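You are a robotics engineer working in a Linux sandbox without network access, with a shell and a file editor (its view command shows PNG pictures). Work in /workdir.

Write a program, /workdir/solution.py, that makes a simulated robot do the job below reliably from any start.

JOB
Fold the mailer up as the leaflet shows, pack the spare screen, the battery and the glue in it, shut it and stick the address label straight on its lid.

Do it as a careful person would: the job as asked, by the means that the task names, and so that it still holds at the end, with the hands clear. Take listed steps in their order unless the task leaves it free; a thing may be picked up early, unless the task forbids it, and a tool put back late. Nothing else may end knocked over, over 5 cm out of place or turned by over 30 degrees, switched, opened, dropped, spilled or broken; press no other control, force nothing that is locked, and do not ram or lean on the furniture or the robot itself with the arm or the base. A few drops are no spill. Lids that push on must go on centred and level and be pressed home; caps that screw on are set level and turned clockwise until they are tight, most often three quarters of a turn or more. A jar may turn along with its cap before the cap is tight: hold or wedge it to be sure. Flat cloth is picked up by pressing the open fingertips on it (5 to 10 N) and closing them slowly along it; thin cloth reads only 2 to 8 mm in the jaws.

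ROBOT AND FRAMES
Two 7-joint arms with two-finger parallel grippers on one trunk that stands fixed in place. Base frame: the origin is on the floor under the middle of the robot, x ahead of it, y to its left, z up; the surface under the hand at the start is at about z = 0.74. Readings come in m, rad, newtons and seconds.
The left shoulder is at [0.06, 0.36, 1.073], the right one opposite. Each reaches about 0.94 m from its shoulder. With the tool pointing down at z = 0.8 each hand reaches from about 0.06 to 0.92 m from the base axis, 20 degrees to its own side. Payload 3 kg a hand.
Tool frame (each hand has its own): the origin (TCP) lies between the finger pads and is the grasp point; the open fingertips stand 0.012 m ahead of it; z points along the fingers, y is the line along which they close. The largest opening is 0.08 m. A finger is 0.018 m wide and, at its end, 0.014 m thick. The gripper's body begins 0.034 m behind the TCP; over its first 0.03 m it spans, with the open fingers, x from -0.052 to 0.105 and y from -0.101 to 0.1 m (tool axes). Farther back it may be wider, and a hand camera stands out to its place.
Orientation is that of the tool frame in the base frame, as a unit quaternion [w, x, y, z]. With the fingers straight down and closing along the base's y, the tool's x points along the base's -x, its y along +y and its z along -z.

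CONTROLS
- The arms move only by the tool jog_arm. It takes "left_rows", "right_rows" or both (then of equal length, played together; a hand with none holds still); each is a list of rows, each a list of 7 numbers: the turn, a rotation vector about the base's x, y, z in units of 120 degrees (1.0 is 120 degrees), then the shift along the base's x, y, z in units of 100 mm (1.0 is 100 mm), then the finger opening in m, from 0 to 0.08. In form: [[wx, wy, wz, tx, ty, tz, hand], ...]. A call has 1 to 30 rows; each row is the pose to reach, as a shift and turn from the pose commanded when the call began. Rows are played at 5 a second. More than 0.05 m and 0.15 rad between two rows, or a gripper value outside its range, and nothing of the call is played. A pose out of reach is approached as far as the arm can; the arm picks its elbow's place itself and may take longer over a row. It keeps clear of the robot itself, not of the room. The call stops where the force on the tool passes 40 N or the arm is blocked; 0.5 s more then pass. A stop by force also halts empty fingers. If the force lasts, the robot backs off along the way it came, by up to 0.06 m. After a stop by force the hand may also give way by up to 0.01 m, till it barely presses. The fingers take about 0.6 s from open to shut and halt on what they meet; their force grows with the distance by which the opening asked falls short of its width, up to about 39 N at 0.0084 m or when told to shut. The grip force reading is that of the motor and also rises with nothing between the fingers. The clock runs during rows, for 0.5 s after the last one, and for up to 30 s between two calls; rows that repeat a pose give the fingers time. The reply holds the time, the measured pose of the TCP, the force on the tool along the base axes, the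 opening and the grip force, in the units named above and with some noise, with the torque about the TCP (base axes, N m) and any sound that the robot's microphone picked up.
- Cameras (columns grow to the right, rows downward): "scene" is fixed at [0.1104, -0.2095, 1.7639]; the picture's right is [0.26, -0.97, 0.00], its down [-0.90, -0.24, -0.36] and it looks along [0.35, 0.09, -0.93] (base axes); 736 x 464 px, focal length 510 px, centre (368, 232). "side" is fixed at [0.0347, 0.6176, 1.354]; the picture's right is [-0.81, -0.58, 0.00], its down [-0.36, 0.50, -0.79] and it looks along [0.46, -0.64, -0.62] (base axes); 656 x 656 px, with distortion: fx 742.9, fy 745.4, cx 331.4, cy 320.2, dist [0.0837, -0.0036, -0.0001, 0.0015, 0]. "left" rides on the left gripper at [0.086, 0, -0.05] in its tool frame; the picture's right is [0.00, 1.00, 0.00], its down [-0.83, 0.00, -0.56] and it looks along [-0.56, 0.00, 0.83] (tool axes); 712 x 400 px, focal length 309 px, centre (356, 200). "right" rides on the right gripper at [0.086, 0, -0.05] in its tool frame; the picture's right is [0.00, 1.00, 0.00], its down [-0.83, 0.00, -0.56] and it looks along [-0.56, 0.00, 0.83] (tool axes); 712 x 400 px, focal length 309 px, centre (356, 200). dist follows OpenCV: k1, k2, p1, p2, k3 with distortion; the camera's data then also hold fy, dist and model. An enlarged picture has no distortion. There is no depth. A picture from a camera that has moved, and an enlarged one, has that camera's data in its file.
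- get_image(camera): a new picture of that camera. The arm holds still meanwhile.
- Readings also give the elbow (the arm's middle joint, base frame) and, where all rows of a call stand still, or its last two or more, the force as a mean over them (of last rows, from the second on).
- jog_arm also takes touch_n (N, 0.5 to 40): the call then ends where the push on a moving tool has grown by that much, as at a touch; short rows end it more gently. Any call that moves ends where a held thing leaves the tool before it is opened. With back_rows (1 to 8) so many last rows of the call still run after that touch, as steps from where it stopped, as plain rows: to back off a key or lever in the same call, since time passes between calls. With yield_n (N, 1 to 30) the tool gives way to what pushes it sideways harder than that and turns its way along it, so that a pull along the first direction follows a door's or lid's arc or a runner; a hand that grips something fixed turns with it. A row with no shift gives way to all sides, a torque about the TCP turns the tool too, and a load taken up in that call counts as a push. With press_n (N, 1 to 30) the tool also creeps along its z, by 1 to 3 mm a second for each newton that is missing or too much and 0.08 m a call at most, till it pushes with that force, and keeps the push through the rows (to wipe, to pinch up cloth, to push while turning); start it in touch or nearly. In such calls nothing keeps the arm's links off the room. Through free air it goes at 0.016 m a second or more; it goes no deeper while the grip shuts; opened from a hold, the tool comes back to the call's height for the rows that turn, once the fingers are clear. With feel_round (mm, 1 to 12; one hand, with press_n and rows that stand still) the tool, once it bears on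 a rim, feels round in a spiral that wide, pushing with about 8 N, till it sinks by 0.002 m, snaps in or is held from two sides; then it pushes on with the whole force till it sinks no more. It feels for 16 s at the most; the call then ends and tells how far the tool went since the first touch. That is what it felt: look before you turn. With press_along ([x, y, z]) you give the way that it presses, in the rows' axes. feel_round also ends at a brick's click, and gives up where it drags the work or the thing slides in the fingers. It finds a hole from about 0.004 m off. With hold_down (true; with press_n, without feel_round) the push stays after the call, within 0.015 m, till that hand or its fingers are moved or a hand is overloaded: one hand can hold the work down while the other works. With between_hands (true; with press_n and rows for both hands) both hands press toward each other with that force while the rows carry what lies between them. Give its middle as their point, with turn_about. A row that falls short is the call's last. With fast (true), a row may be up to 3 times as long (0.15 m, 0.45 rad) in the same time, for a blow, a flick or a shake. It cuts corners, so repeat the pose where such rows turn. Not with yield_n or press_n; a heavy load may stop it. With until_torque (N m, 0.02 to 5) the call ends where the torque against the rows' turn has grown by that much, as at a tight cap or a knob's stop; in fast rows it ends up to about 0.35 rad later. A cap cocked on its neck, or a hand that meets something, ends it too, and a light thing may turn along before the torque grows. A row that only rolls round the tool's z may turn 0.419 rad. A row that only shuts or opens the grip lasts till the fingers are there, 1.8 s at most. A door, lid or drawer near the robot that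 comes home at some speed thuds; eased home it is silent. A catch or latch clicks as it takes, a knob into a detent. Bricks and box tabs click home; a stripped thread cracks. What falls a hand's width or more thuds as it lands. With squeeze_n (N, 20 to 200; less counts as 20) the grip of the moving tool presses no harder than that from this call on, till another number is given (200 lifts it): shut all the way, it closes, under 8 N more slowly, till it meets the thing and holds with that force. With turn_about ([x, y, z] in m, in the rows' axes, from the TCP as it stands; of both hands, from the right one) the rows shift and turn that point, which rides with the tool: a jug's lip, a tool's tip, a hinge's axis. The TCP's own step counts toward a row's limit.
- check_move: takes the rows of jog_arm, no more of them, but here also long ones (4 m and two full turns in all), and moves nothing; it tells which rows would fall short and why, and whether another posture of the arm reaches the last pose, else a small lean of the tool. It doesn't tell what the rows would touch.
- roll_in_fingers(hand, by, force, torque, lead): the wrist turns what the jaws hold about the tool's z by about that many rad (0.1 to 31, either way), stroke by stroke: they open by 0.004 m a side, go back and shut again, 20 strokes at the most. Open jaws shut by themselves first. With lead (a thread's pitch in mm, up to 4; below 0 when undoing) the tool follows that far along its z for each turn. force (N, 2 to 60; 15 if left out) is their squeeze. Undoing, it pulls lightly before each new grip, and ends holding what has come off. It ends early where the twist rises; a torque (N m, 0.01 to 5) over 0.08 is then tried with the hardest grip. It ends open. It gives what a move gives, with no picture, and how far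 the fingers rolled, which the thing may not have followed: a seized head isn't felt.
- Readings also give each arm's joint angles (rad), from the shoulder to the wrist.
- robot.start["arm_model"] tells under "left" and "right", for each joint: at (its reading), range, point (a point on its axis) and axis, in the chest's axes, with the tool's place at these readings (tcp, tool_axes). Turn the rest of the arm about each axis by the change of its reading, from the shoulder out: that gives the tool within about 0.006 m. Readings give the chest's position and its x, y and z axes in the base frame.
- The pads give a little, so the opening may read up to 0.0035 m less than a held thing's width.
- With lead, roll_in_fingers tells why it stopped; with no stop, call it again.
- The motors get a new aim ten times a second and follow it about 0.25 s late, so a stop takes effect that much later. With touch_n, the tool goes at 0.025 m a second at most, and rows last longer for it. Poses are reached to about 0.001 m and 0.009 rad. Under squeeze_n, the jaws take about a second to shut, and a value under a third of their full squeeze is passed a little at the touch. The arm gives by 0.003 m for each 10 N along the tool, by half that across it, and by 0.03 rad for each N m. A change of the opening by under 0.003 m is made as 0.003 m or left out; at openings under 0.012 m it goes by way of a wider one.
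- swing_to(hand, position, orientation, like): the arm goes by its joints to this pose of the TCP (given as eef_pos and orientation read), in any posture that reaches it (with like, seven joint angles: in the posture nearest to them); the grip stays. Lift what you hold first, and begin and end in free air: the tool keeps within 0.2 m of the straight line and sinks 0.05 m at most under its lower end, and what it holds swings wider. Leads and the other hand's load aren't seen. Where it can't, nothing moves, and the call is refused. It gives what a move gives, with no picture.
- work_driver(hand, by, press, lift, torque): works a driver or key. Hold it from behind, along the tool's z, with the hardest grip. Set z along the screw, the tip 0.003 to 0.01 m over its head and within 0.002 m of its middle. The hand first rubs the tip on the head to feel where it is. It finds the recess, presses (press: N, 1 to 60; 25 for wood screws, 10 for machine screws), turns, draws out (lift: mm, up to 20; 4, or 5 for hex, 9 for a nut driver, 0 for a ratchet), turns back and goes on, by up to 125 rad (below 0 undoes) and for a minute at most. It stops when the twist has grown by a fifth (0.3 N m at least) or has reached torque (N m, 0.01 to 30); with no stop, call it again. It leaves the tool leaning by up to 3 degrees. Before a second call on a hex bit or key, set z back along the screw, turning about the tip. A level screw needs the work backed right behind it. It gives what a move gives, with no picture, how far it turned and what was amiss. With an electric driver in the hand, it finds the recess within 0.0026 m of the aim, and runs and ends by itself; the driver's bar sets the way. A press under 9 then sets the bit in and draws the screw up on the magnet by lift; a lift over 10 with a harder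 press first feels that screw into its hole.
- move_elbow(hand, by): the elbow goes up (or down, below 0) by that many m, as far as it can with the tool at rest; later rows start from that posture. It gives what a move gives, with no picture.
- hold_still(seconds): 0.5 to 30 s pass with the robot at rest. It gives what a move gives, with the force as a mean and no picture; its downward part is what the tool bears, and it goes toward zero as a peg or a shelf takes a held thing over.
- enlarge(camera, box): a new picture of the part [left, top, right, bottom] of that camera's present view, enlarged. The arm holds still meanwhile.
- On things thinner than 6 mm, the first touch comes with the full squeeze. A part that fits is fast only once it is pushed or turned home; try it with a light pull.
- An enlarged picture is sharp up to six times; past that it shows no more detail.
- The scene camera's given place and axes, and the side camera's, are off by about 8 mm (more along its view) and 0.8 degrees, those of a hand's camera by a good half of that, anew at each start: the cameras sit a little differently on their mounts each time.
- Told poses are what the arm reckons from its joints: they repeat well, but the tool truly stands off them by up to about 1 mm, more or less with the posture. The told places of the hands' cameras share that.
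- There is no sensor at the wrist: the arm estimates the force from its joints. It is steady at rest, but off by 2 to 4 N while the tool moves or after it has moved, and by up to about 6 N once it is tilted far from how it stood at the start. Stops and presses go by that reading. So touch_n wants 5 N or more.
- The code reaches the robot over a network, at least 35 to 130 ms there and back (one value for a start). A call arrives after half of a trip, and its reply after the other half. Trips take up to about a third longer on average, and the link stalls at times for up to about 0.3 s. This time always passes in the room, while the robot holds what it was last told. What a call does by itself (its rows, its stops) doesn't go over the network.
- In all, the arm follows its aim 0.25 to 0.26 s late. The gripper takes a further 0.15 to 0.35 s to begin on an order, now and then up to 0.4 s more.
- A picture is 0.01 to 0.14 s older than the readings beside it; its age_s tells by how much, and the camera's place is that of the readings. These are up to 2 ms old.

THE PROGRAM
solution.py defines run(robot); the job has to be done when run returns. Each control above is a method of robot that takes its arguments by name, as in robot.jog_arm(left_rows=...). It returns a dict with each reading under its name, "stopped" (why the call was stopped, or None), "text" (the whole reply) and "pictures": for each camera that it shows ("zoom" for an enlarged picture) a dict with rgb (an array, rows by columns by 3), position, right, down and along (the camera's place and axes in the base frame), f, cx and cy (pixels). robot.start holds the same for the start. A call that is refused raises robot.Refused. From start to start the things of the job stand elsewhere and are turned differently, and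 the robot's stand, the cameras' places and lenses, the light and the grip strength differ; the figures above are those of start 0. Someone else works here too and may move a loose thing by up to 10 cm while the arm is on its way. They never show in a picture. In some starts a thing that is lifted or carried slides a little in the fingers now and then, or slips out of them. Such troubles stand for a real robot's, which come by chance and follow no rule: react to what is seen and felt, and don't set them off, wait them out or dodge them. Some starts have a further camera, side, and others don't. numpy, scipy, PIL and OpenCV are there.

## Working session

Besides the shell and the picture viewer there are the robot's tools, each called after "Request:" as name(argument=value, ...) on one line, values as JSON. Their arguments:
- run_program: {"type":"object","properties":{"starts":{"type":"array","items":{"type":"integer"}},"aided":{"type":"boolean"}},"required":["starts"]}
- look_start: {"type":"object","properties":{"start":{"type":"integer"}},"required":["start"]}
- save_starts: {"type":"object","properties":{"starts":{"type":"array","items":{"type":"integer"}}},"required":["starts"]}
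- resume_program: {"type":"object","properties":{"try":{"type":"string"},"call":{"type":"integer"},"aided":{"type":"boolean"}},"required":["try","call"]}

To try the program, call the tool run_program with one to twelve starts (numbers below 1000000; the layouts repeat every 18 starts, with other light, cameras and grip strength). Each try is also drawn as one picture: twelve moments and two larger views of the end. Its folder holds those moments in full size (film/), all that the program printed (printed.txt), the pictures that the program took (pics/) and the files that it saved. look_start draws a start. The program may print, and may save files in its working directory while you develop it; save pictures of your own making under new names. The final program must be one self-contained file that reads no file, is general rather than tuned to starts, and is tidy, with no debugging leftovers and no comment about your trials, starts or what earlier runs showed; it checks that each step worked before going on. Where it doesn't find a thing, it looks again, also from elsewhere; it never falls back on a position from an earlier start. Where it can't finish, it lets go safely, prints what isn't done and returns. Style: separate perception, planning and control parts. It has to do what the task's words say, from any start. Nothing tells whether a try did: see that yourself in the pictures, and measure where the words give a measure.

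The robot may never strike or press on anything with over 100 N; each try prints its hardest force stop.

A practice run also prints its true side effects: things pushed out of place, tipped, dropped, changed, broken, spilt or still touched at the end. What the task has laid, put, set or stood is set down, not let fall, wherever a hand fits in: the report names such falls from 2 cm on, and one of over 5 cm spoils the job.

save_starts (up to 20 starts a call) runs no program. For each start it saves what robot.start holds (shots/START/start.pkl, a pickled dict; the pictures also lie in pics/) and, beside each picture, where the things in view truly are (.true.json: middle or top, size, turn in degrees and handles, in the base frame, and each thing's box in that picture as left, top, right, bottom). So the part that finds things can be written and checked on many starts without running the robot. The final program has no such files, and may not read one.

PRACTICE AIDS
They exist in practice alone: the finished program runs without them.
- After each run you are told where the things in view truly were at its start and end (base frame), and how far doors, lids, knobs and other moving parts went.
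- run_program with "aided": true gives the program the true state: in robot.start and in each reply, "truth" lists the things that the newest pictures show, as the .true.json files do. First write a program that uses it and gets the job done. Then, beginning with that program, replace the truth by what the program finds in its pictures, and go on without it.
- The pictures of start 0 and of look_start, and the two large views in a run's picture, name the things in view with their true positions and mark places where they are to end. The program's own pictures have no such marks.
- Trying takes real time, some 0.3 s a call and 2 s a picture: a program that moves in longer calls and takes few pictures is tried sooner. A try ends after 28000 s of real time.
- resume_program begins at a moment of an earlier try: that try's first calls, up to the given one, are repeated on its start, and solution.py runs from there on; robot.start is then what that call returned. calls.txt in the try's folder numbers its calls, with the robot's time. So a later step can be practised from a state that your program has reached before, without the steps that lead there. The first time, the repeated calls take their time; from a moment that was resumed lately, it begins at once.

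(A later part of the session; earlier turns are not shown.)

```bash
cd /workdir; cat src/f_job.py
```

```text
# ======================================================================================================
# Control: the job
# ======================================================================================================

CREASE_TIME = 15
HOVER = 150
TRIES = 4

# place is where the mailer has to be for the step; done judges by the last look; needs are steps that every try rests on.
Step = namedtuple('Step', 'name place done action needs', defaults=[()])


class Job:
    def __init__(self, robot):
        self.rig = Rig(robot)
        self.cameras = {hand: Camera() for hand in HANDS}
        self.mailer = self.label = self.table = self.crosswise = self.square = None
        self.items, self.views, self.unsure = {}, [], []

    # ---- Looking

    def view(self, hand):
        return View(self.rig.picture(hand), self.cameras[hand], self.rig.measured(hand))

    def travel(self, **poses):
        """Brings the hands straight up, then to the poses."""
        rig = self.rig
        rig.move(**{hand: [rig.aim[hand].moved(EZ * max(0, min(pose.tip[2], 260) - rig.aim[hand].tip[2])), pose]
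                    for hand, pose in poses.items()})

    def go_home(self, *hands):
        """The arms' postures drift as they work, so every step begins from the same one."""
        rig = self.rig
        with contextlib.suppress(Trouble):
            self.travel(**{hand: rig.aim[hand].moved(EZ * max(0, 280 - rig.aim[hand].tip[2])).opened(80) for hand in hands})
        for hand in hands:
            try:
                rig.swing(hand, home_pose(hand), HOME_POSTURE)
            except Trouble:
                with contextlib.suppress(Trouble):
                    rig.go(hand, home_pose(hand))
                rig.swing(hand, home_pose(hand), HOME_POSTURE)

    def look_from(self, poses):
        self.travel(**poses)
        return [self.view(hand) for hand in poses]

    def look(self):
        """Finds the mailer again, with the angles of the creases that have been worked since the last look."""
        self.go_home(*HANDS)
        for shift in ((0, 0, 0), (-50, 0, 60), (50, 0, 60)):
            self.views = []
            for ahead in (-110, 110):
                poses = {hand: look_pose(hand, self.mailer, ahead * SIGN[hand]).moved(vec(*shift)) for hand in HANDS}
                self.views += self.look_from(poses)
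            mailer = track(self.mailer, self.views, self.unsure)
            if mailer is not None:
                self.mailer, self.unsure = mailer, []
                self.travel(**{hand: home_pose(hand) for hand in HANDS})
                return
        raise Trouble('the mailer is not to be seen')

    def expect(self, name, angle, low, high):
        """Notes how a crease should stand after the step at hand, and the span in which it is to be looked for."""
        self.expect_one_of([{name: angle}] + [{name: other} for other in range(low, high + 1, 5)])

    def expect_one_of(self, options):
        self.mailer = self.mailer.but(options[0])
        self.unsure.append(options)

    def survey(self):
        """Finds everything, and learns from the blank how the cameras sit on the hands."""
        views = []
        for shift in (0, 80, -60):
            views += self.look_from({hand: survey_pose(hand, shift) for hand in HANDS})
            blank = find_blank(views)
            if blank is None:
                continue
            views += self.look_from({hand: look_pose(hand, blank) for hand in HANDS})
            self.mailer, share = refine(blank, views, dict(x=20, y=20, yaw=5), cameras=list(self.cameras.values()))
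            self.items = {name: find_item(name, views) for name in ITEM_SIZES}
            self.label = find_label(views)
            if share > 0.6 and None not in (self.label, *self.items.values()):
                self.table = Table(views, [self.mailer, *self.items.values()], Thing(FEEDER, self.label))
                self.crosswise, self.square = work_places(self.table)
                return
        raise Trouble('not all of the things are to be seen')

    # ---- Making room

    def make_room(self):
        """Sets aside the items that lie where the blank or the hands will go."""
        busy = [self.crosswise, self.square]
        for start, place in ((self.mailer, self.crosswise), (self.mailer.but(self.crosswise), self.square)):
            shape = start if place is self.crosswise else Thing(area((-230, 230, -70, 110)), start)
            busy += map(shape.at, plan_route(shape, place, self.table))
        chart = self.table.distance_from(busy)
        for _ in range(8):
            in_the_way = [name for name, item in self.items.items() if self.table.read(chart, item.outline()) < 12]
            if not in_the_way:
                return
            self.attempt(self.set_aside, max(in_the_way, key=lambda name: self.items[name]['y']), busy)
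        raise Trouble('the items could not be moved out of the way')

    def set_aside(self, name, busy):
        others = [item for other, item in self.items.items() if other != name]
        place = plan_parking(self.items[name], others, busy, self.table)
        with self.holding(name, 0) as grasp:
            self.set_down(name, place, plan_grasp(place, 0, self.table, [grasp.pitch]))
        self.locate(name)

    # ---- Handling the items

    def locate(self, name):
        """Finds an item again, near where it was or else anywhere. Returns how far it has moved."""
        item = self.items[name]
        seen = find_item(name, [self.view('left')], item.frame.origin)
        for shift in (0, 80, -60):
            if seen is None:
                seen = find_item(name, self.look_from({hand: survey_pose(hand, shift) for hand in HANDS}))
        if seen is None:
            raise Trouble(f'the {name} is not to be seen')
        self.items[name] = seen.but({'yaw': item['yaw'] + wrap(seen['yaw'] - item['yaw'], 180)})
        return offset_from(self.items[name], item)

    def holds(self, name):
        return -6 < self.rig.measured('left').opening - ITEM_SIZES[name][1] < 3

    def take(self, name, offset):
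        """Comes down on an item in stages, looking at each, for someone may move it meanwhile."""
        rig, opening = self.rig, min(80, ITEM_SIZES[name][1] + 24)
        for _ in range(6):
            grasp = plan_grasp(self.items[name], offset, self.table)
            self.go_home('left')
            self.travel(left=grasp.pose(self.items[name], HOVER, 80))
            if self.locate(name) > 30:
                continue
            rig.go('left', grasp.pose(self.items[name], 70, 80))
            if self.locate(name) > 15:
                continue
            rig.go('left', grasp.pose(self.items[name], 22, opening))
            if rig.feel('left', grasp.pose(self.items[name], 0, opening)) < 3:
                rig.set_jaws('left', 0, squeeze_n=20)
                if self.holds(name):
                    return grasp
                rig.set_jaws('left', opening)
        raise Trouble(f'the {name} could not be picked up')

    @contextlib.contextmanager
    def holding(self, name, offset):
        """Picks an item up. If something goes wrong while it is still in the hand, it is put back."""
        grasp = self.take(name, offset)
        place = self.items[name]
        try:
            self.carry(name, grasp.pose(place, 28, 0))
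            yield grasp
        except Trouble:
            if self.holds(name) and self.rig.aim['left'].opening < ITEM_SIZES[name][1]:
                height = max(115, self.rig.aim['left'].tip[2])
                self.carry(name, *[pose.moved(EZ * (height - pose.tip[2])).opened(0)
                                   for pose in (self.rig.aim['left'], grasp.pose(place, 0, 0))])
                self.set_down(name, place, grasp)
            raise

    def carry(self, name, *poses):
        try:
            self.rig.go('left', *poses, carrying=True)
            if not self.holds(name):
                raise Trouble(f'the {name} has slipped')
        finally:
            self.items[name] = self.items[name].but(dict(zip('xy', self.rig.aim['left'].tip)))

    def set_down(self, name, place, grasp):
        self.carry(name, grasp.pose(place, 28, 0))
        self.rig.feel('left', grasp.pose(place, 0.5, 0), carrying=True)
        self.items[name] = place
        self.let_go(ITEM_SIZES[name][1] + 12)
        self.rig.go('left', grasp.pose(place, HOVER, 80))

    def let_go(self, opening):
        self.rig.set_jaws('left', opening)
        self.rig.wait(0.5)
        self.rig.go('left', self.rig.aim['left'].moved(30 * EZ))

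    # ---- Moving the mailer

    def bring_to(self, place):
        """Leaves the mailer where it is if that is near enough; else brings it well within that."""
        for tolerance in [25] + [12] * 6 + [25] * 5:
            if offset_from(self.mailer, place) < tolerance:
                return
            self.attempt(self.carry_by_tuck if self.mailer['back'] > 50 else self.carry_by_corners, place)
            self.look()
        raise Trouble('the mailer could not be brought to its place')

    def carry_by_corners(self, place):
        grip, route = (plan_corner_grip(plan_route(self.mailer, place, self.table), self.table)
                       or plan_shove(self.mailer, place, self.table))

        def move(frame, *levels, **options):
            self.rig.move(**{hand: [corner_pose(frame, *grip[hand], z, gap) for z, gap in levels] for hand in grip}, **options)

        move(route[0], (120, 8), (12, 8))
        move(route[0], (4, 7), (1.8, 5), (1.8, 0.7), step=3)
        for frame in route[1:]:
            move(frame, (1.8, 0.7), step=16, touch_n=14)
            self.mailer = self.mailer.at(frame)
        move(route[-1], (2, 4), (20, 6), (100, 6))

    def carry_by_tuck(self, place):
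        route = plan_route(self.mailer, place, self.table)
        rig, plans = self.rig, [Side(self.mailer.at(frame), 'right') for frame in route]
        rig.go('right', plans[0].tuck_grip(60, 80), plans[0].tuck_grip(60))
        rig.go('right', plans[0].tuck_grip(0), squeeze_n=200)
        rig.go('right', *[plan.tuck_grip(0) for plan in plans], step=16)
        self.mailer = self.mailer.at(route[-1])
        rig.go('right', plans[-1].tuck_grip(60))
        rig.go('right', plans[-1].tuck_grip(60, 80))

    # ---- Front and back walls

    def crease_front(self):
        """Lifts the front wall off the table by friction, pushing on its edge against the other hand."""
        rig, plan = self.rig, EndWalls(self.mailer)
        rig.move(left=[plan.back_stop(270, 130), plan.back_stop(270, 5)],
                 right=[plan.front(-125, 130, 20), plan.front(-121, 8)])
        rig.move(left=[plan.back_stop(270, 0.3), plan.back_stop(265, 0.3)], right=[plan.front(-117.5, 0.7)], step=1.5)
        rig.go('right', plan.front(-102.5, 0.7), step=3)
        self.expect('front', 15, 0, 60)
        rig.go('right', *[plan.front_lift(angle, 10.5 - angle / 25) for angle in range(2, 49, 2)])
        rig.go('right', *[plan.front_lift(*at) for at in ((45, 2), (33, -3), (20, -6))], plan.front(-125, 20, 10), step=20)
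        rig.move(left=[plan.back_stop(275, 40)], right=[plan.front(-128, 60, 10)])

    def crease_tuck(self):
        rig, plan = self.rig, EndWalls(self.mailer)
        rig.move(left=[plan.back(285, 130, 15), plan.back(275, 8)],
                 right=[plan.front_stop(-125, 130), plan.front_stop(-116, 6)])
        rig.go('right', plan.front_stop(-111, 4))
        rig.go('left', plan.back(270, 0.5), plan.back(264, 0), plan.back(253, -3), step=3)
        self.expect('tuck', 15, 0, 60)
        self.expect('front', self.mailer['front'], 0, 60)
        rig.go('left', *[plan.tuck_lift(angle, 14.5 - angle / 9) for angle in range(2, 45, 2)])
        rig.go('left', *[plan.tuck_lift(*at) for at in ((42, 2), (33, -3), (20, -6))], plan.back(280, 20, 10), step=20)
        rig.move(left=[plan.back(280, 60, 10)], right=[plan.front_stop(-125, 40)])

    def press_wall_down(self, hand, wall, pose_at):
        """Card springs back by two fifths, so a wall that is to stand upright is pressed nearly flat."""
        self.expect(wall, 90, 0, 90)
        self.expect_one_of([{f'{side} {wall} ear': -angle for side in HANDS} for angle in (20, 40, 0)])
        for angle, seconds in ((148, 3), (155, CREASE_TIME)):
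            self.rig.go(hand, pose_at(angle), step=2)
            self.rig.wait(seconds)

    def fold_back(self):
        """Swings the back wall over with the lid as the lever, then slides down the lid to press on the wall."""
        rig, plan = self.rig, EndWalls(self.mailer)
        start = self.mailer['back'] - 2
        outside = plan.frame.shift(plan.back_fold(start), 0, 15, 0)
        rig.move(left=[outside.moved(100 * EZ), outside], right=[plan.hold(150), plan.hold(8)])
        rig.go('right', plan.hold(-5), step=3)
        self.expect('lid', 3, -10, 20)
        rig.go('left', *map(plan.back_fold, np.linspace(start, 118, 22)))
        rig.go('left', *[plan.back_press(128, radius) for radius in (150, 100, 55)], step=15)
        self.press_wall_down('left', 'back', plan.back_press)
        rig.go('left', *[plan.back_press(*at) for at in ((145,), (120,), (118, 100), (116, 150))],
               *map(plan.back_fold, (110, 95, 80)), step=20)
        rig.move(left=[plan.frame.shift(plan.back_fold(80), 0, 60, 40)], right=[plan.hold(60)])

    def fold_front(self):
        rig, plan = self.rig, EndWalls(self.mailer)
        start = min(self.mailer['front'], 85) - 3
        outside = plan.frame.shift(plan.front_fold(start), 0, -12, 0)
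        rig.move(left=[plan.hold(260), plan.hold(8)], right=[outside.moved(100 * EZ), outside])
        rig.go('left', plan.hold(-5), step=3)
        rig.go('right', *map(plan.front_fold, np.linspace(start, 135, 22)))
        self.press_wall_down('right', 'front', plan.front_fold)
        rig.go('right', *map(plan.front_fold, range(155, 70, -10)))
        rig.move(left=[plan.hold(60)], right=[rig.aim['right'].moved(60 * EZ)])

    # ---- Ears

    def hold_down(self, hand):
        plan = Side(self.mailer, hand)
        self.rig.go(hand, plan.hold_flat(110), plan.hold_flat(8))
        self.rig.go(hand, plan.hold_flat(-4), step=3)

    def fold_front_ear(self, hand):
        rig, plan = self.rig, Side(self.mailer, hand)
        self.hold_down(OTHER[hand])
        start = min(self.mailer[hand + ' front ear'], 20) - 20
        rig.go(hand, plan.shift(plan.front_ear(start), 0, -20, 90), plan.front_ear(start))
        self.expect(hand + ' front ear', 87, -40, 95)
        self.expect('front', 80, 70, 90)
        rig.go(hand, *map(plan.front_ear, np.linspace(start, 152, 20)), step=12)
        rig.wait(CREASE_TIME)
        rig.go(hand, *map(plan.front_ear, range(135, 59, -15)), plan.shift(plan.front_ear(60), 40, 0, 40), step=20)

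    def fold_back_ear(self, hand):
        """The wing leaves little room, so the ear is first bent half way and then swept in from the front."""
        rig, plan = self.rig, Side(self.mailer, hand)
        self.hold_down(OTHER[hand])
< truncated lines 304-359 >
...:
            self.both(lambda plan: [plan.lining_lift(angle, 4 + angle / 30) for angle in range(stage + 2, stage + 11, 2)])
        self.rig.wait(5)
        self.both(lambda plan: [plan.lining_lift(45, 2), plan.lining_lift(35, -1), plan.lining_lift(20, -5),
                                plan.at_end(245, 30, 10, 22)], step=20)

    def linings_clear(self):
        """Whether a finger can get under the end of either lining."""
        return all(self.mailer.spot(hand + ' lining', 222 * SIGN[hand], 0, 0)[2] > 20 or self.locked(hand) for hand in HANDS)

    def raise_sides(self, hands):
        """Gets under the linings, curls them over and stands the walls up."""
        plans = {hand: Side(self.mailer, hand) for hand in hands}
        approach, lift = {}, {}
        for hand, plan in plans.items():
            flat = self.mailer[hand + ' wall'] < 25
            way = plan.SCOOP_FROM_TABLE if flat else ((190, 75, 42, 0),)
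            above = [(245, 130, 19, 0), (245, 50, 19, 0)] if flat else [(205, 130, 25, 0)]
            approach[hand] = [plan.scoop(*at) for at in (*above, way[0])]
            lift[hand] = [plan.scoop(*at) for at in way + plan.SCOOP_OVER] + [plan.claw(*at) for at in plan.WALL_UP]
        self.rig.move(**approach)
        for hand in hands:
            self.expect_one_of([side_angles(hand, *angles) for angles in SIDE_STATES])
        self.rig.move(**lift, step=12)

    def press_rim(self, hand):
        """Follows the rim down with about 30 N, while the jaws guide the lining loosely."""
        rig, plan = self.rig, Side(self.mailer, hand)
        rig.push(hand, plan.pinch(rig.aim[hand].tip[2], 9))
        for _ in range(3):
            rig.push(hand, plan.pinch(max(12, rig.measured(hand).tip[2] - 10.5), 9), step=2.5)
        rig.push(hand, plan.pinch(25, 9))

    def press_lining_home(self, hand):
        """Rolls the lining down, pinches the doubled wall and presses on its rim with the palm, till the tab clicks in."""
        rig, plan = self.rig, Side(self.mailer, hand)
        way, clicks = [plan.claw(*at) for at in (plan.WALL_UP[-1], *plan.LINING_DOWN)] + [plan.pinch(40, 24)], rig.clicks
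        rig.go(hand, *way, step=8)
        rig.push(hand, plan.pinch(31, 6), plan.pinch(28, 6), step=8)
        for _ in range(8):
            self.press_rim(hand)
            if rig.clicks > clicks:
                break
            rig.push(hand, plan.pinch(25, 4))
        self.press_rim(hand)
        rig.push(hand, plan.pinch(25, 24))
        rig.go(hand, *way[::-1], step=8)

    def locked(self, hand):
        return min(self.mailer[f'{hand} {panel}'] for panel in ('wall', 'rim', 'lining')) > 78

    def lock_sides(self):
        """One hand after the other rolls its lining down, while the other hand backs the mailer up."""
        rig = self.rig
        plans = {hand: Side(self.mailer, hand) for hand in HANDS}
        loose = [hand for hand in ('right', 'left') if not self.locked(hand)]
        for hand in set(HANDS) - set(loose):
            rig.go(hand, *[plans[hand].claw(*at) for at in (*Side.BACKING_OFF[::-1], Side.BACKING)])
        self.raise_sides(loose)
        self.expect('front', 90, 75, 90)
        self.expect_back_wall()
        try:
            for hand in loose:
                rig.go(OTHER[hand], plans[OTHER[hand]].claw(*Side.BACKING), step=12)
                self.press_lining_home(hand)
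        finally:
            self.both(lambda plan: [plan.claw(*at) for at in (plan.BACKING, *plan.BACKING_OFF)], step=16)

    # ---- Lid

    def hold_wall(self, hand):
        """Straddles a side wall and rests the palm on its rim."""
        plan = Side(self.mailer, hand)
        self.rig.go(hand, plan.shift(plan.pinch(200, 24), 60, -20, 0), plan.pinch(110, 24), plan.pinch(30, 24))
        self.rig.go(hand, plan.pinch(18, 18), plan.pinch(18, 9), step=4)

    def release_wall(self, hand):
        plan = Side(self.mailer, hand)
        self.rig.go(hand, plan.pinch(18, 24), plan.pinch(30, 24), plan.pinch(120, 24))

    def fold_tuck(self):
        """Bends the lid back out of the way, and the tuck flap forward against it."""
        rig, plan = self.rig, Side(self.mailer, 'left')
        lid, tuck = self.mailer['lid'], self.mailer['tuck']

        def grip(angle, opening, lift=0):
            return plan.tuck_grip(opening, lift, 38, back=90, lid=angle, tuck=max(tuck, -angle))

        self.hold_wall('right')
        rig.go('left', grip(lid, 60, 70), grip(lid, 60))
        rig.go('left', grip(lid, 0), squeeze_n=200)
        self.expect_one_of([{'lid': -angle, 'tuck': max(angle - 3, tuck)} for angle in (64, *range(0, 81, 5))])
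        rig.go('left', *[grip(angle, 0) for angle in np.linspace(lid, -105, 25)])
        rig.wait(CREASE_TIME)
        rig.go('left', *[grip(angle, 0) for angle in range(-100, -64, 5)])
        rig.go('left', grip(-65, 60))
        rig.go('left', grip(-65, 60, 70))
        self.release_wall('right')

    def fold_wing(self, hand):
        rig, plan = self.rig, Side(self.mailer, hand)
        self.hold_wall(OTHER[hand])
        under = plan.wing_push(-15)
        rig.go(hand, plan.shift(under, 50, -10, 100), plan.shift(under, 40, 0, 0), under)
        self.expect(hand + ' wing', 92, 0, 110)
        rig.go(hand, *map(plan.wing_push, range(0, 161, 8)))
        rig.wait(CREASE_TIME)
        rig.go(hand, *map(plan.wing_push, range(150, 59, -10)), plan.shift(plan.wing_push(60), 60, 0, 60))
        self.release_wall(OTHER[hand])

    def swing_lid_over(self, start, tuck):
        """Keeps the tuck flap turned in on the way, till it is down behind the front wall."""
        rig, frame = self.rig, self.mailer.frame
        behind = lid_swing(frame, start, tuck, 20)
        rig.go('left', frame.shift(behind, -150, 0, 80), frame.shift(behind, 0, 0, 50), behind)
        lids, tucks = (-63, -45, -20, 0, 25, 45, 53, 60), (61, 80, 90, 95, 105, 115, 118, 115)
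        rig.go('left', *[lid_swing(frame, lid, np.interp(lid, lids, tucks)) for lid in np.linspace(start, 60, 36)[1:]], step=12)
        rig.go('left', *[over_box(frame, -5, y, z, 50) for y, z in ((-15, 85), (-18, 76), (-20, 70), (-20, 67))], step=6)
        rig.wait(CREASE_TIME)
        rig.go('left', over_box(frame, -5, -22, 80, 50), over_box(frame, -5, -22, 125, 50), step=10)

    def shut_lid(self):
        rig, frame, right = self.rig, self.mailer.frame, Side(self.mailer, 'right')
        rig.go('right', right.rim_hold(-70), right.rim_hold(-10))
        rig.go('right', right.rim_hold(6), step=3)
        before = self.mailer
        self.expect_one_of([{'lid': lid, 'tuck': 178 - lid if lid > 62 else 70} for lid in (*range(90, 62, -4), *range(-60, 61, 10))])
        if before['lid'] < 62:
            self.swing_lid_over(min(before['lid'], 50), before['tuck'])
        rig.go('left', over_box(frame, -5, -26, 125, 0))
        rig.go('left', over_box(frame, -5, -26, 95, 0), over_box(frame, -5, -26, 70, 0), step=5)
        rig.go('left', over_box(frame, -5, -26, 62.5, 0), step=2)
        rig.wait(CREASE_TIME)
        rig.move(left=[over_box(frame, -5, -26, 120, 0)], right=[right.rim_hold(-70)])

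    # ---- Packing

    def pack(self, name):
        frame, offset = self.mailer.frame, STOWAGE[name].offset
        with self.holding(name, offset):
            self.carry(name, over_box(frame, -260, 0, 50, 0), over_box(frame, -230, 0, 115, 0),
                       over_box(frame, -offset, 0, 115, 0), stow_pose(frame, name, 0, 45))
            if self.rig.feel('left', stow_pose(frame, name, 0), carrying=True) > 16:
                raise Trouble(f'the {name} does not go into the mailer')
            self.let_go(ITEM_SIZES[name][1] + 3)
        self.rig.go('left', over_box(frame, -offset, 0, 135, 80), over_box(frame, -220, 0, 135, 80))

    def packed(self, name):
        inside = Thing(block(*ITEM_SIZES[name]), dict(z=STOWAGE[name].floor)).at(self.mailer.frame)
        return filling(inside, self.views, ITEM_COLOURS[name]) > 0.2

    # ---- Label

    def locate_label(self):
        for shift in (0, 80, -60):
            views = self.look_from({hand: survey_pose(hand, shift) for hand in HANDS})
            label = find_label(views)
            if label is not None:
                over = WORLD.pose(label.frame.origin + 90 * OUTWARD['right'] + 230 * EZ, EZ, OUTWARD['right'], 80)
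                self.label = find_label(views + self.look_from({'right': over})) or label
                return
        raise Trouble('the label is not to be seen on its feeder')

    def peel_label(self):
        """Bends the free end up, pinches it and peels the label off its feeder. Returns the hand's swivel."""
        self.locate_label()
        self.go_home(*HANDS)
        rig, feeder = self.rig, self.label.frame
        swivel = plan_swivel(feeder)
        pinch = [label_grip(feeder, swivel, *at) for at in LABEL_PINCH]
        before = pinch[0].moved(-35 * pinch[0].axes[:, 2])
        rig.go('right', kept_from_shoulder('right', before.moved(80 * EZ), 335), before, pinch[0])
        for pose in pinch[1:]:
            rig.go('right', pose, pose, squeeze_n=200)
        rig.go('right', *[label_grip(feeder, swivel, *at) for at in LABEL_PEEL], step=5)
        return swivel

    def lay_label(self, swivel):
        """Lays the label's far end on the lid, and again if it lies askew. Returns the frame that was right for that."""
        rig, frame = self.rig, self.mailer.frame
        rig.go('left', Side(self.mailer, 'left').label_watch())
        for last in (False, False, True):
            way = [label_grip(frame, swivel, *at) for at in LABEL_LAYING]
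            rig.go('right', kept_from_shoulder('right', way[0], 320))
            rig.go('right', *way[1:], step=4)
            end = find_laid_label(LABEL_END, self.mailer.frame, LID_TOP + 1, [self.view('left')])
            if end is None:
                raise Trouble('the label is not in the hand')
            if last or offset_from(end, self.mailer) < 4:
                return frame
            rig.go('right', *way[-2:0:-1], step=6)
            frame = corrected(frame, self.mailer.frame, end.frame)

    def stick_label(self):
        """The left hand presses the label's far end on while the right one lets go, and then presses all of it on."""
        rig, left = self.rig, Side(self.mailer, 'left')
        swivel = self.peel_label()
        frame = self.lay_label(swivel)
        rig.go('left', left.shift(left.label_pin(130), 60, 50, 0), left.shift(left.label_pin(90), 0, 15, 0), left.label_pin(76))
        rig.go('left', left.label_pin(62), step=3)
        rig.go('right', *[label_grip(frame, swivel, -22.5, 93, 8)] * 3)
        rig.go('right', label_grip(frame, swivel, -50, 93, 8), step=3)
        rig.go('right', frame.shift(label_grip(frame, swivel, -50, 110, 8), 130, 0, 0))
        rig.go('left', left.label_pin(76), left.shift(left.label_pin(110), 0, 10, 0))
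        self.go_home('right')
        for y in (28, 0, -28):
            rig.go('left', left.label_press(0, y, 100))
            rig.go('left', *[left.label_press(x, y, z) for x in (15, -15) for z in (78, 68, 65, 62.5, 62.5, 62.5, 68, 78)])

    def labelled(self):
        return find_laid_label(LABEL, self.mailer.frame, LID_TOP, self.views) is not None

    # ---- The whole

    def withdraw(self):
        """Lets go, and draws the hands back along their fingers and up."""
        for hand in HANDS:
            with contextlib.suppress(Trouble):
                here = self.rig.aim[hand]
                here = here.opened(min(80, here.opening + 16))
                back = here.moved(-45 * here.axes[:, 2])
                self.rig.go(hand, here, here, back, back.moved(max(0, 160 - back.tip[2]) * EZ), step=15)

    def attempt(self, action, *details):
        try:
            action(*details)
        except Trouble as trouble:
            print('Drawing back, as', trouble)
            self.withdraw()

    def folded(self, least, *names):
        return lambda: all(self.mailer[name] > least for name in names)

    def steps(self):
        """The job, in the order of the leaflet."""
        crosswise, square = self.crosswise, self.square
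        steps = [Step('crease the front wall', crosswise, self.folded(9, 'front'), self.crease_front),
                 Step('crease the tuck flap', crosswise, self.folded(9, 'tuck'), self.crease_tuck),
                 Step('stand the back wall up', crosswise, self.folded(75, 'back'), self.fold_back),
                 Step('stand the front wall up', crosswise, self.folded(75, 'front'), self.fold_front)]
        for hand, (wall, fold) in itertools.product(HANDS, (('back', self.fold_back_ear), ('front', self.fold_front_ear))):
            ear = f'{hand} {wall} ear'
            steps.append(Step(f'turn the {ear} in', square, self.folded(60, ear), partial(fold, hand)))
        readying = [Step('set the front wall upright', square, self.folded(86, 'front'), self.straighten_front),
                    Step('set the back wall upright', square, self.back_upright, self.straighten_back),
                    Step('crease the inner walls', square, self.linings_clear, self.crease_linings)]
        steps += [Step('lock the side walls', square, lambda: all(map(self.locked, HANDS)), self.lock_sides, readying),
                  Step('fold the tuck flap', square, self.folded(45, 'tuck'), self.fold_tuck)]
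        steps += [Step(f'fold the {hand} wing', square, self.folded(75, hand + ' wing'), partial(self.fold_wing, hand))
                  for hand in HANDS]
        steps += [Step(f'pack the {name}', square, partial(self.packed, name), partial(self.pack, name)) for name in STOWAGE]
        return steps + [Step('shut the lid', square, self.folded(84, 'lid'), self.shut_lid),
                        Step('stick the label on', None, self.labelled, self.stick_label)]

    def achieve(self, step):
        """Repeats a step till a look shows that it has worked."""
        for _ in range(TRIES):
            if step.done():
                return
            for need in step.needs:
                self.achieve(need)
            if step.place is not None:
                self.bring_to(step.place)
            self.attempt(step.action)
            self.look()
        if not step.done():
            raise Trouble(f'{TRIES} tries to {step.name} have failed')

    def run(self):
        """Returns the names of the steps that are not done."""
        pending = None
        try:
            self.survey()
            pending = self.steps()
            self.make_room()
            self.look()
            while pending:
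                self.achieve(pending[0])
                pending.pop(0)
        except Trouble as trouble:
            print('Giving up, as', trouble)
            self.withdraw()
        return ['the whole job'] if pending is None else [step.name for step in pending]


def run(robot):
    undone = Job(robot).run()
    print('Not done: ' + ', '.join(undone) if undone else 'The mailer is folded, packed, shut and labelled.')
```

```bash
cd /workdir; sed -n 296,365p src/f_job.py; cat src/e_rig.py
```

```text
        rig.go(hand, *map(plan.front_ear, np.linspace(start, 152, 20)), step=12)
        rig.wait(CREASE_TIME)
        rig.go(hand, *map(plan.front_ear, range(135, 59, -15)), plan.shift(plan.front_ear(60), 40, 0, 40), step=20)

    def fold_back_ear(self, hand):
        """The wing leaves little room, so the ear is first bent half way and then swept in from the front."""
        rig, plan = self.rig, Side(self.mailer, hand)
        self.hold_down(OTHER[hand])
        start = min(self.mailer[hand + ' back ear'], 10) - 10
        behind = plan.back_ear(start)
        rig.go(hand, plan.shift(behind, 70, 0, 130), plan.shift(behind, 55, 0, 45), plan.shift(behind, 30, 3, 3), behind)
        self.expect(hand + ' back ear', 86, -40, 95)
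        self.expect(hand + ' front ear', -29, -40, 95)
        self.expect('back', 80, 70, 90)
        rig.go(hand, *map(plan.back_ear, np.linspace(start, 64, 12)), step=12)
        rig.wait(12)
        sweep = [plan.back_ear_sweep(*point) for point in plan.BACK_EAR_SWEEP]
        rig.go(hand, *map(plan.back_ear, (50, 35, 20)), plan.shift(plan.back_ear(20), 40, 0, 20), step=20)
        rig.go(hand, plan.back_ear_sweep(175, 45, 45), sweep[0])
        rig.go(hand, *sweep[1:], step=12)
        rig.wait(CREASE_TIME)
        rig.go(hand, *sweep[-2:1:-1], plan.back_ear_sweep(150, 20, 60), plan.back_ear_sweep(190, 10, 120), step=20)

    def straighten_front(self):
        """A crease has some play, and folding the ears leaves the wall at the low end of it."""
        rig, plan = self.rig, EndWalls(self.mailer)
        outside = plan.front_fold(self.mailer['front'] - 15)
        self.hold_down('left')
        rig.go('right', outside.moved(100 * EZ), outside)
        self.expect('front', 89, 70, 95)
        rig.go('right', plan.front_fold(85), plan.front_fold(95), plan.front_fold(95), plan.front_fold(85), outside, step=4)

    def straighten_back(self):
        """Nudges the tuck flap with the pad of one finger or the other."""
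        rig, plan, start = self.rig, Side(self.mailer, 'left'), self.mailer['back']
        self.hold_down('right')
        rig.go('left', plan.tuck_grip(40, 70, 38), plan.tuck_grip(40, 0, 38))
        self.expect_back_wall()
        there = plan.tuck_grip(40, 0, 38, back=89)
        rig.go('left', plan.shift(there, 0, -18.5 * np.sign(89 - start), 0), step=3)
        rig.wait(1)
        rig.go('left', there, plan.tuck_grip(40, 70, 38, back=89), step=12)

    def expect_back_wall(self):
        self.expect_one_of([{'back': back, 'lid': lid} for back in (89, *range(55, 96, 5)) for lid in (3, -4, 10)])

    def back_upright(self):
        """Leaning out, it would bring its ears in the way of the rims; leaning in, the wings in the way of the linings."""
        return self.mailer['back'] > 86 and self.mailer.frame.local(self.mailer.spot('lid', 0, 138, CARD))[1] > 44.5

    # ---- Side walls

    def both(self, poses, **options):
        """Moves both hands alike, each on its own side."""
        self.rig.move(**{hand: poses(Side(self.mailer, hand)) for hand in HANDS}, **options)

    def crease_linings(self):
        """Lifts both linings off the table by friction, between the two hands."""
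        self.both(lambda plan: [plan.at_end(240, 120), plan.at_end(238, 8)])
        self.both(lambda plan: [plan.at_end(232, 1.5), plan.at_end(226, 0.6), plan.lining_lift(0, 4)], step=2)
        for hand in HANDS:
            self.expect(hand + ' lining', 27, 0, 50)
            self.expect(hand + ' wall', 0, 0, 15)
        for stage in range(0, 60, 10):
            self.both(lambda plan: [plan.lining_lift(angle, 4 + angle / 30) for angle in range(stage + 2, stage + 11, 2)])
        self.rig.wait(5)
        self.both(lambda plan: [plan.lining_lift(45, 2), plan.lining_lift(35, -1), plan.lining_lift(20, -5),
                                plan.at_end(245, 30, 10, 22)], step=20)

    def linings_clear(self):


# ======================================================================================================
# Control: the arms
# ======================================================================================================

class Rig:
    """Moves the hands through poses and takes pictures."""
    TIP_AHEAD = 12.0
    MAX_ROWS = 30
    GIVE = vec(0.15, 0.15, 0.3)     # mm for each newton, along the tool's axes

    def __init__(self, robot):
        self.robot = robot
        self.reply = robot.hold_still(seconds=0.5)
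        self.aim = {hand: self.measured(hand) for hand in HANDS}
        self.clicks = 0

    def measured(self, hand):
        w, x, y, z = self.reply[hand + '_orientation']
        axes = Rotation.from_quat([x, y, z, w]).as_matrix()
        tcp = (np.array(self.reply[hand + '_eef_pos']) - TABLE_TOP) * 1000
        return Pose(tcp + self.TIP_AHEAD * axes[:, 2], axes, np.clip(self.reply[hand + '_opening'] * 1000, 0, 80))

    def force(self, hand):
        return np.array(self.reply[hand + '_contact_force'])

    def joints(self, hand):
        return list(self.reply[hand + '_joint angles'])

    def tcp(self, pose):
        return pose.tip - self.TIP_AHEAD * pose.axes[:, 2]

    def rows(self, hand, path):
        start = self.aim[hand]
        return [[*map(float, turn_between(start.axes, pose.axes) / 120),
                 *map(float, (self.tcp(pose) - self.tcp(start)) / 100), float(pose.opening) / 1000] for pose in path]

    def sampled(self, hand, poses, step):
        """The way through the poses, cut into pieces that are short enough for one row each."""
        path, last = [], self.aim[hand]
        for pose in poses:
            spin = turn_between(last.axes, pose.axes)
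            count = max(1, int(np.ceil(max(norm(pose.tip - last.tip) / step, norm(spin) / 7) - 1e-9)))
            span = min(335, norm(wrist(hand, last)), norm(wrist(hand, pose)))
            path += [kept_from_shoulder(hand, Pose(last.tip + (pose.tip - last.tip) * part, turn(spin, part) @ last.axes, pose.opening), span)
                     for part in np.linspace(0, 1, count + 1)[1:]]
            last = pose
        return path

    def move(self, step=32, carrying=False, **named):
        """Takes a list of poses for either hand or both, and options of jog_arm."""
        paths = {hand: self.sampled(hand, named.pop(hand), step) for hand in HANDS if hand in named}
        count = max(map(len, paths.values()))
        paths = {hand: path + path[-1:] * (count - len(path)) for hand, path in paths.items()}
        interruptions = 0
        while any(paths.values()):
            rows = {hand + '_rows': self.rows(hand, path[:self.MAX_ROWS]) for hand, path in paths.items()}
            self.reply = self.call(self.robot.jog_arm, **rows, **named)
            self.clicks += 'click' in self.reply['text']
            short = max(norm(self.measured(hand).tip - path[:self.MAX_ROWS][-1].tip) for hand, path in paths.items())
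            stopped = self.reply['stopped'] or ('out of reach' in self.reply['text'] and short > 8 and 'out of reach')
            if stopped:
                paths = self.after_stop(paths)
                interruptions += 1
                jolted = [hand for hand in HANDS if hand not in paths and f'({hand} hand)' in stopped]
                if interruptions > 4 or not (jolted or ('left the tool' in stopped and not carrying)):
                    raise Trouble('a move was cut short: ' + re.split('[;]| [(]the ', stopped)[0])
                for hand in jolted:
                    self.press_again(hand)
                continue
            for hand, path in paths.items():
                self.aim[hand] = path[:self.MAX_ROWS][-1]
                paths[hand] = path[self.MAX_ROWS:]

    def call(self, control, **arguments):
        try:
            return control(**arguments)
        except self.robot.Refused as refusal:
            raise Trouble(f'a call was refused: {refusal}') from refusal

    def after_stop(self, paths):
        """Reckons the aims from where the hands stand and how they are loaded. Returns what is left of the paths."""
        for hand in paths:
            here = self.measured(hand)
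            self.aim[hand] = here.moved(-here.axes @ (self.GIVE * (self.force(hand) @ here.axes)))
        done = min(range(min(self.MAX_ROWS, *map(len, paths.values()))),
                   key=lambda i: sum(norm(path[i].tip - self.aim[hand].tip) for hand, path in paths.items()))
        return {hand: path[done:] for hand, path in paths.items()}

    def press_again(self, hand):
        """A hand that holds the work down gives way at a jolt. This brings it back."""
        aim = self.aim[hand]
        self.after_stop({hand: [aim]})
        self.go(hand, aim, step=1.5)

    def go(self, hand, *poses, **options):
        return self.move(**{hand: list(poses)}, **options)

    def push(self, hand, *poses, **options):
        """Moves as far as the hand gets. Returns how far short of the last pose it has stopped."""
        with contextlib.suppress(Trouble):
            self.go(hand, *poses, **options)
        return norm(self.aim[hand].tip - poses[-1].tip)

    def feel(self, hand, *poses, **options):
        """Moves gently, till the hand touches something."""
        return self.push(hand, *poses, touch_n=8, step=5, **options)

    def swing(self, hand, pose, like):
        """Goes to a pose by the joints, in the posture nearest to `like`."""
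        x, y, z, w = map(float, Rotation.from_matrix(pose.axes).as_quat())
        self.reply = self.call(self.robot.swing_to, hand=hand, position=list(map(float, self.tcp(pose) / 1000 + TABLE_TOP)),
                               orientation=[w, x, y, z], like=list(like))
        self.aim[hand] = self.measured(hand) if self.reply['stopped'] else pose.opened(self.aim[hand].opening)

    def set_jaws(self, hand, opening, **options):
        self.go(hand, self.aim[hand].opened(opening), **options)

    def wait(self, seconds):
        self.reply = self.robot.hold_still(seconds=seconds)

    def picture(self, camera):
        return self.robot.get_image(camera=camera)['pictures'][camera]
```

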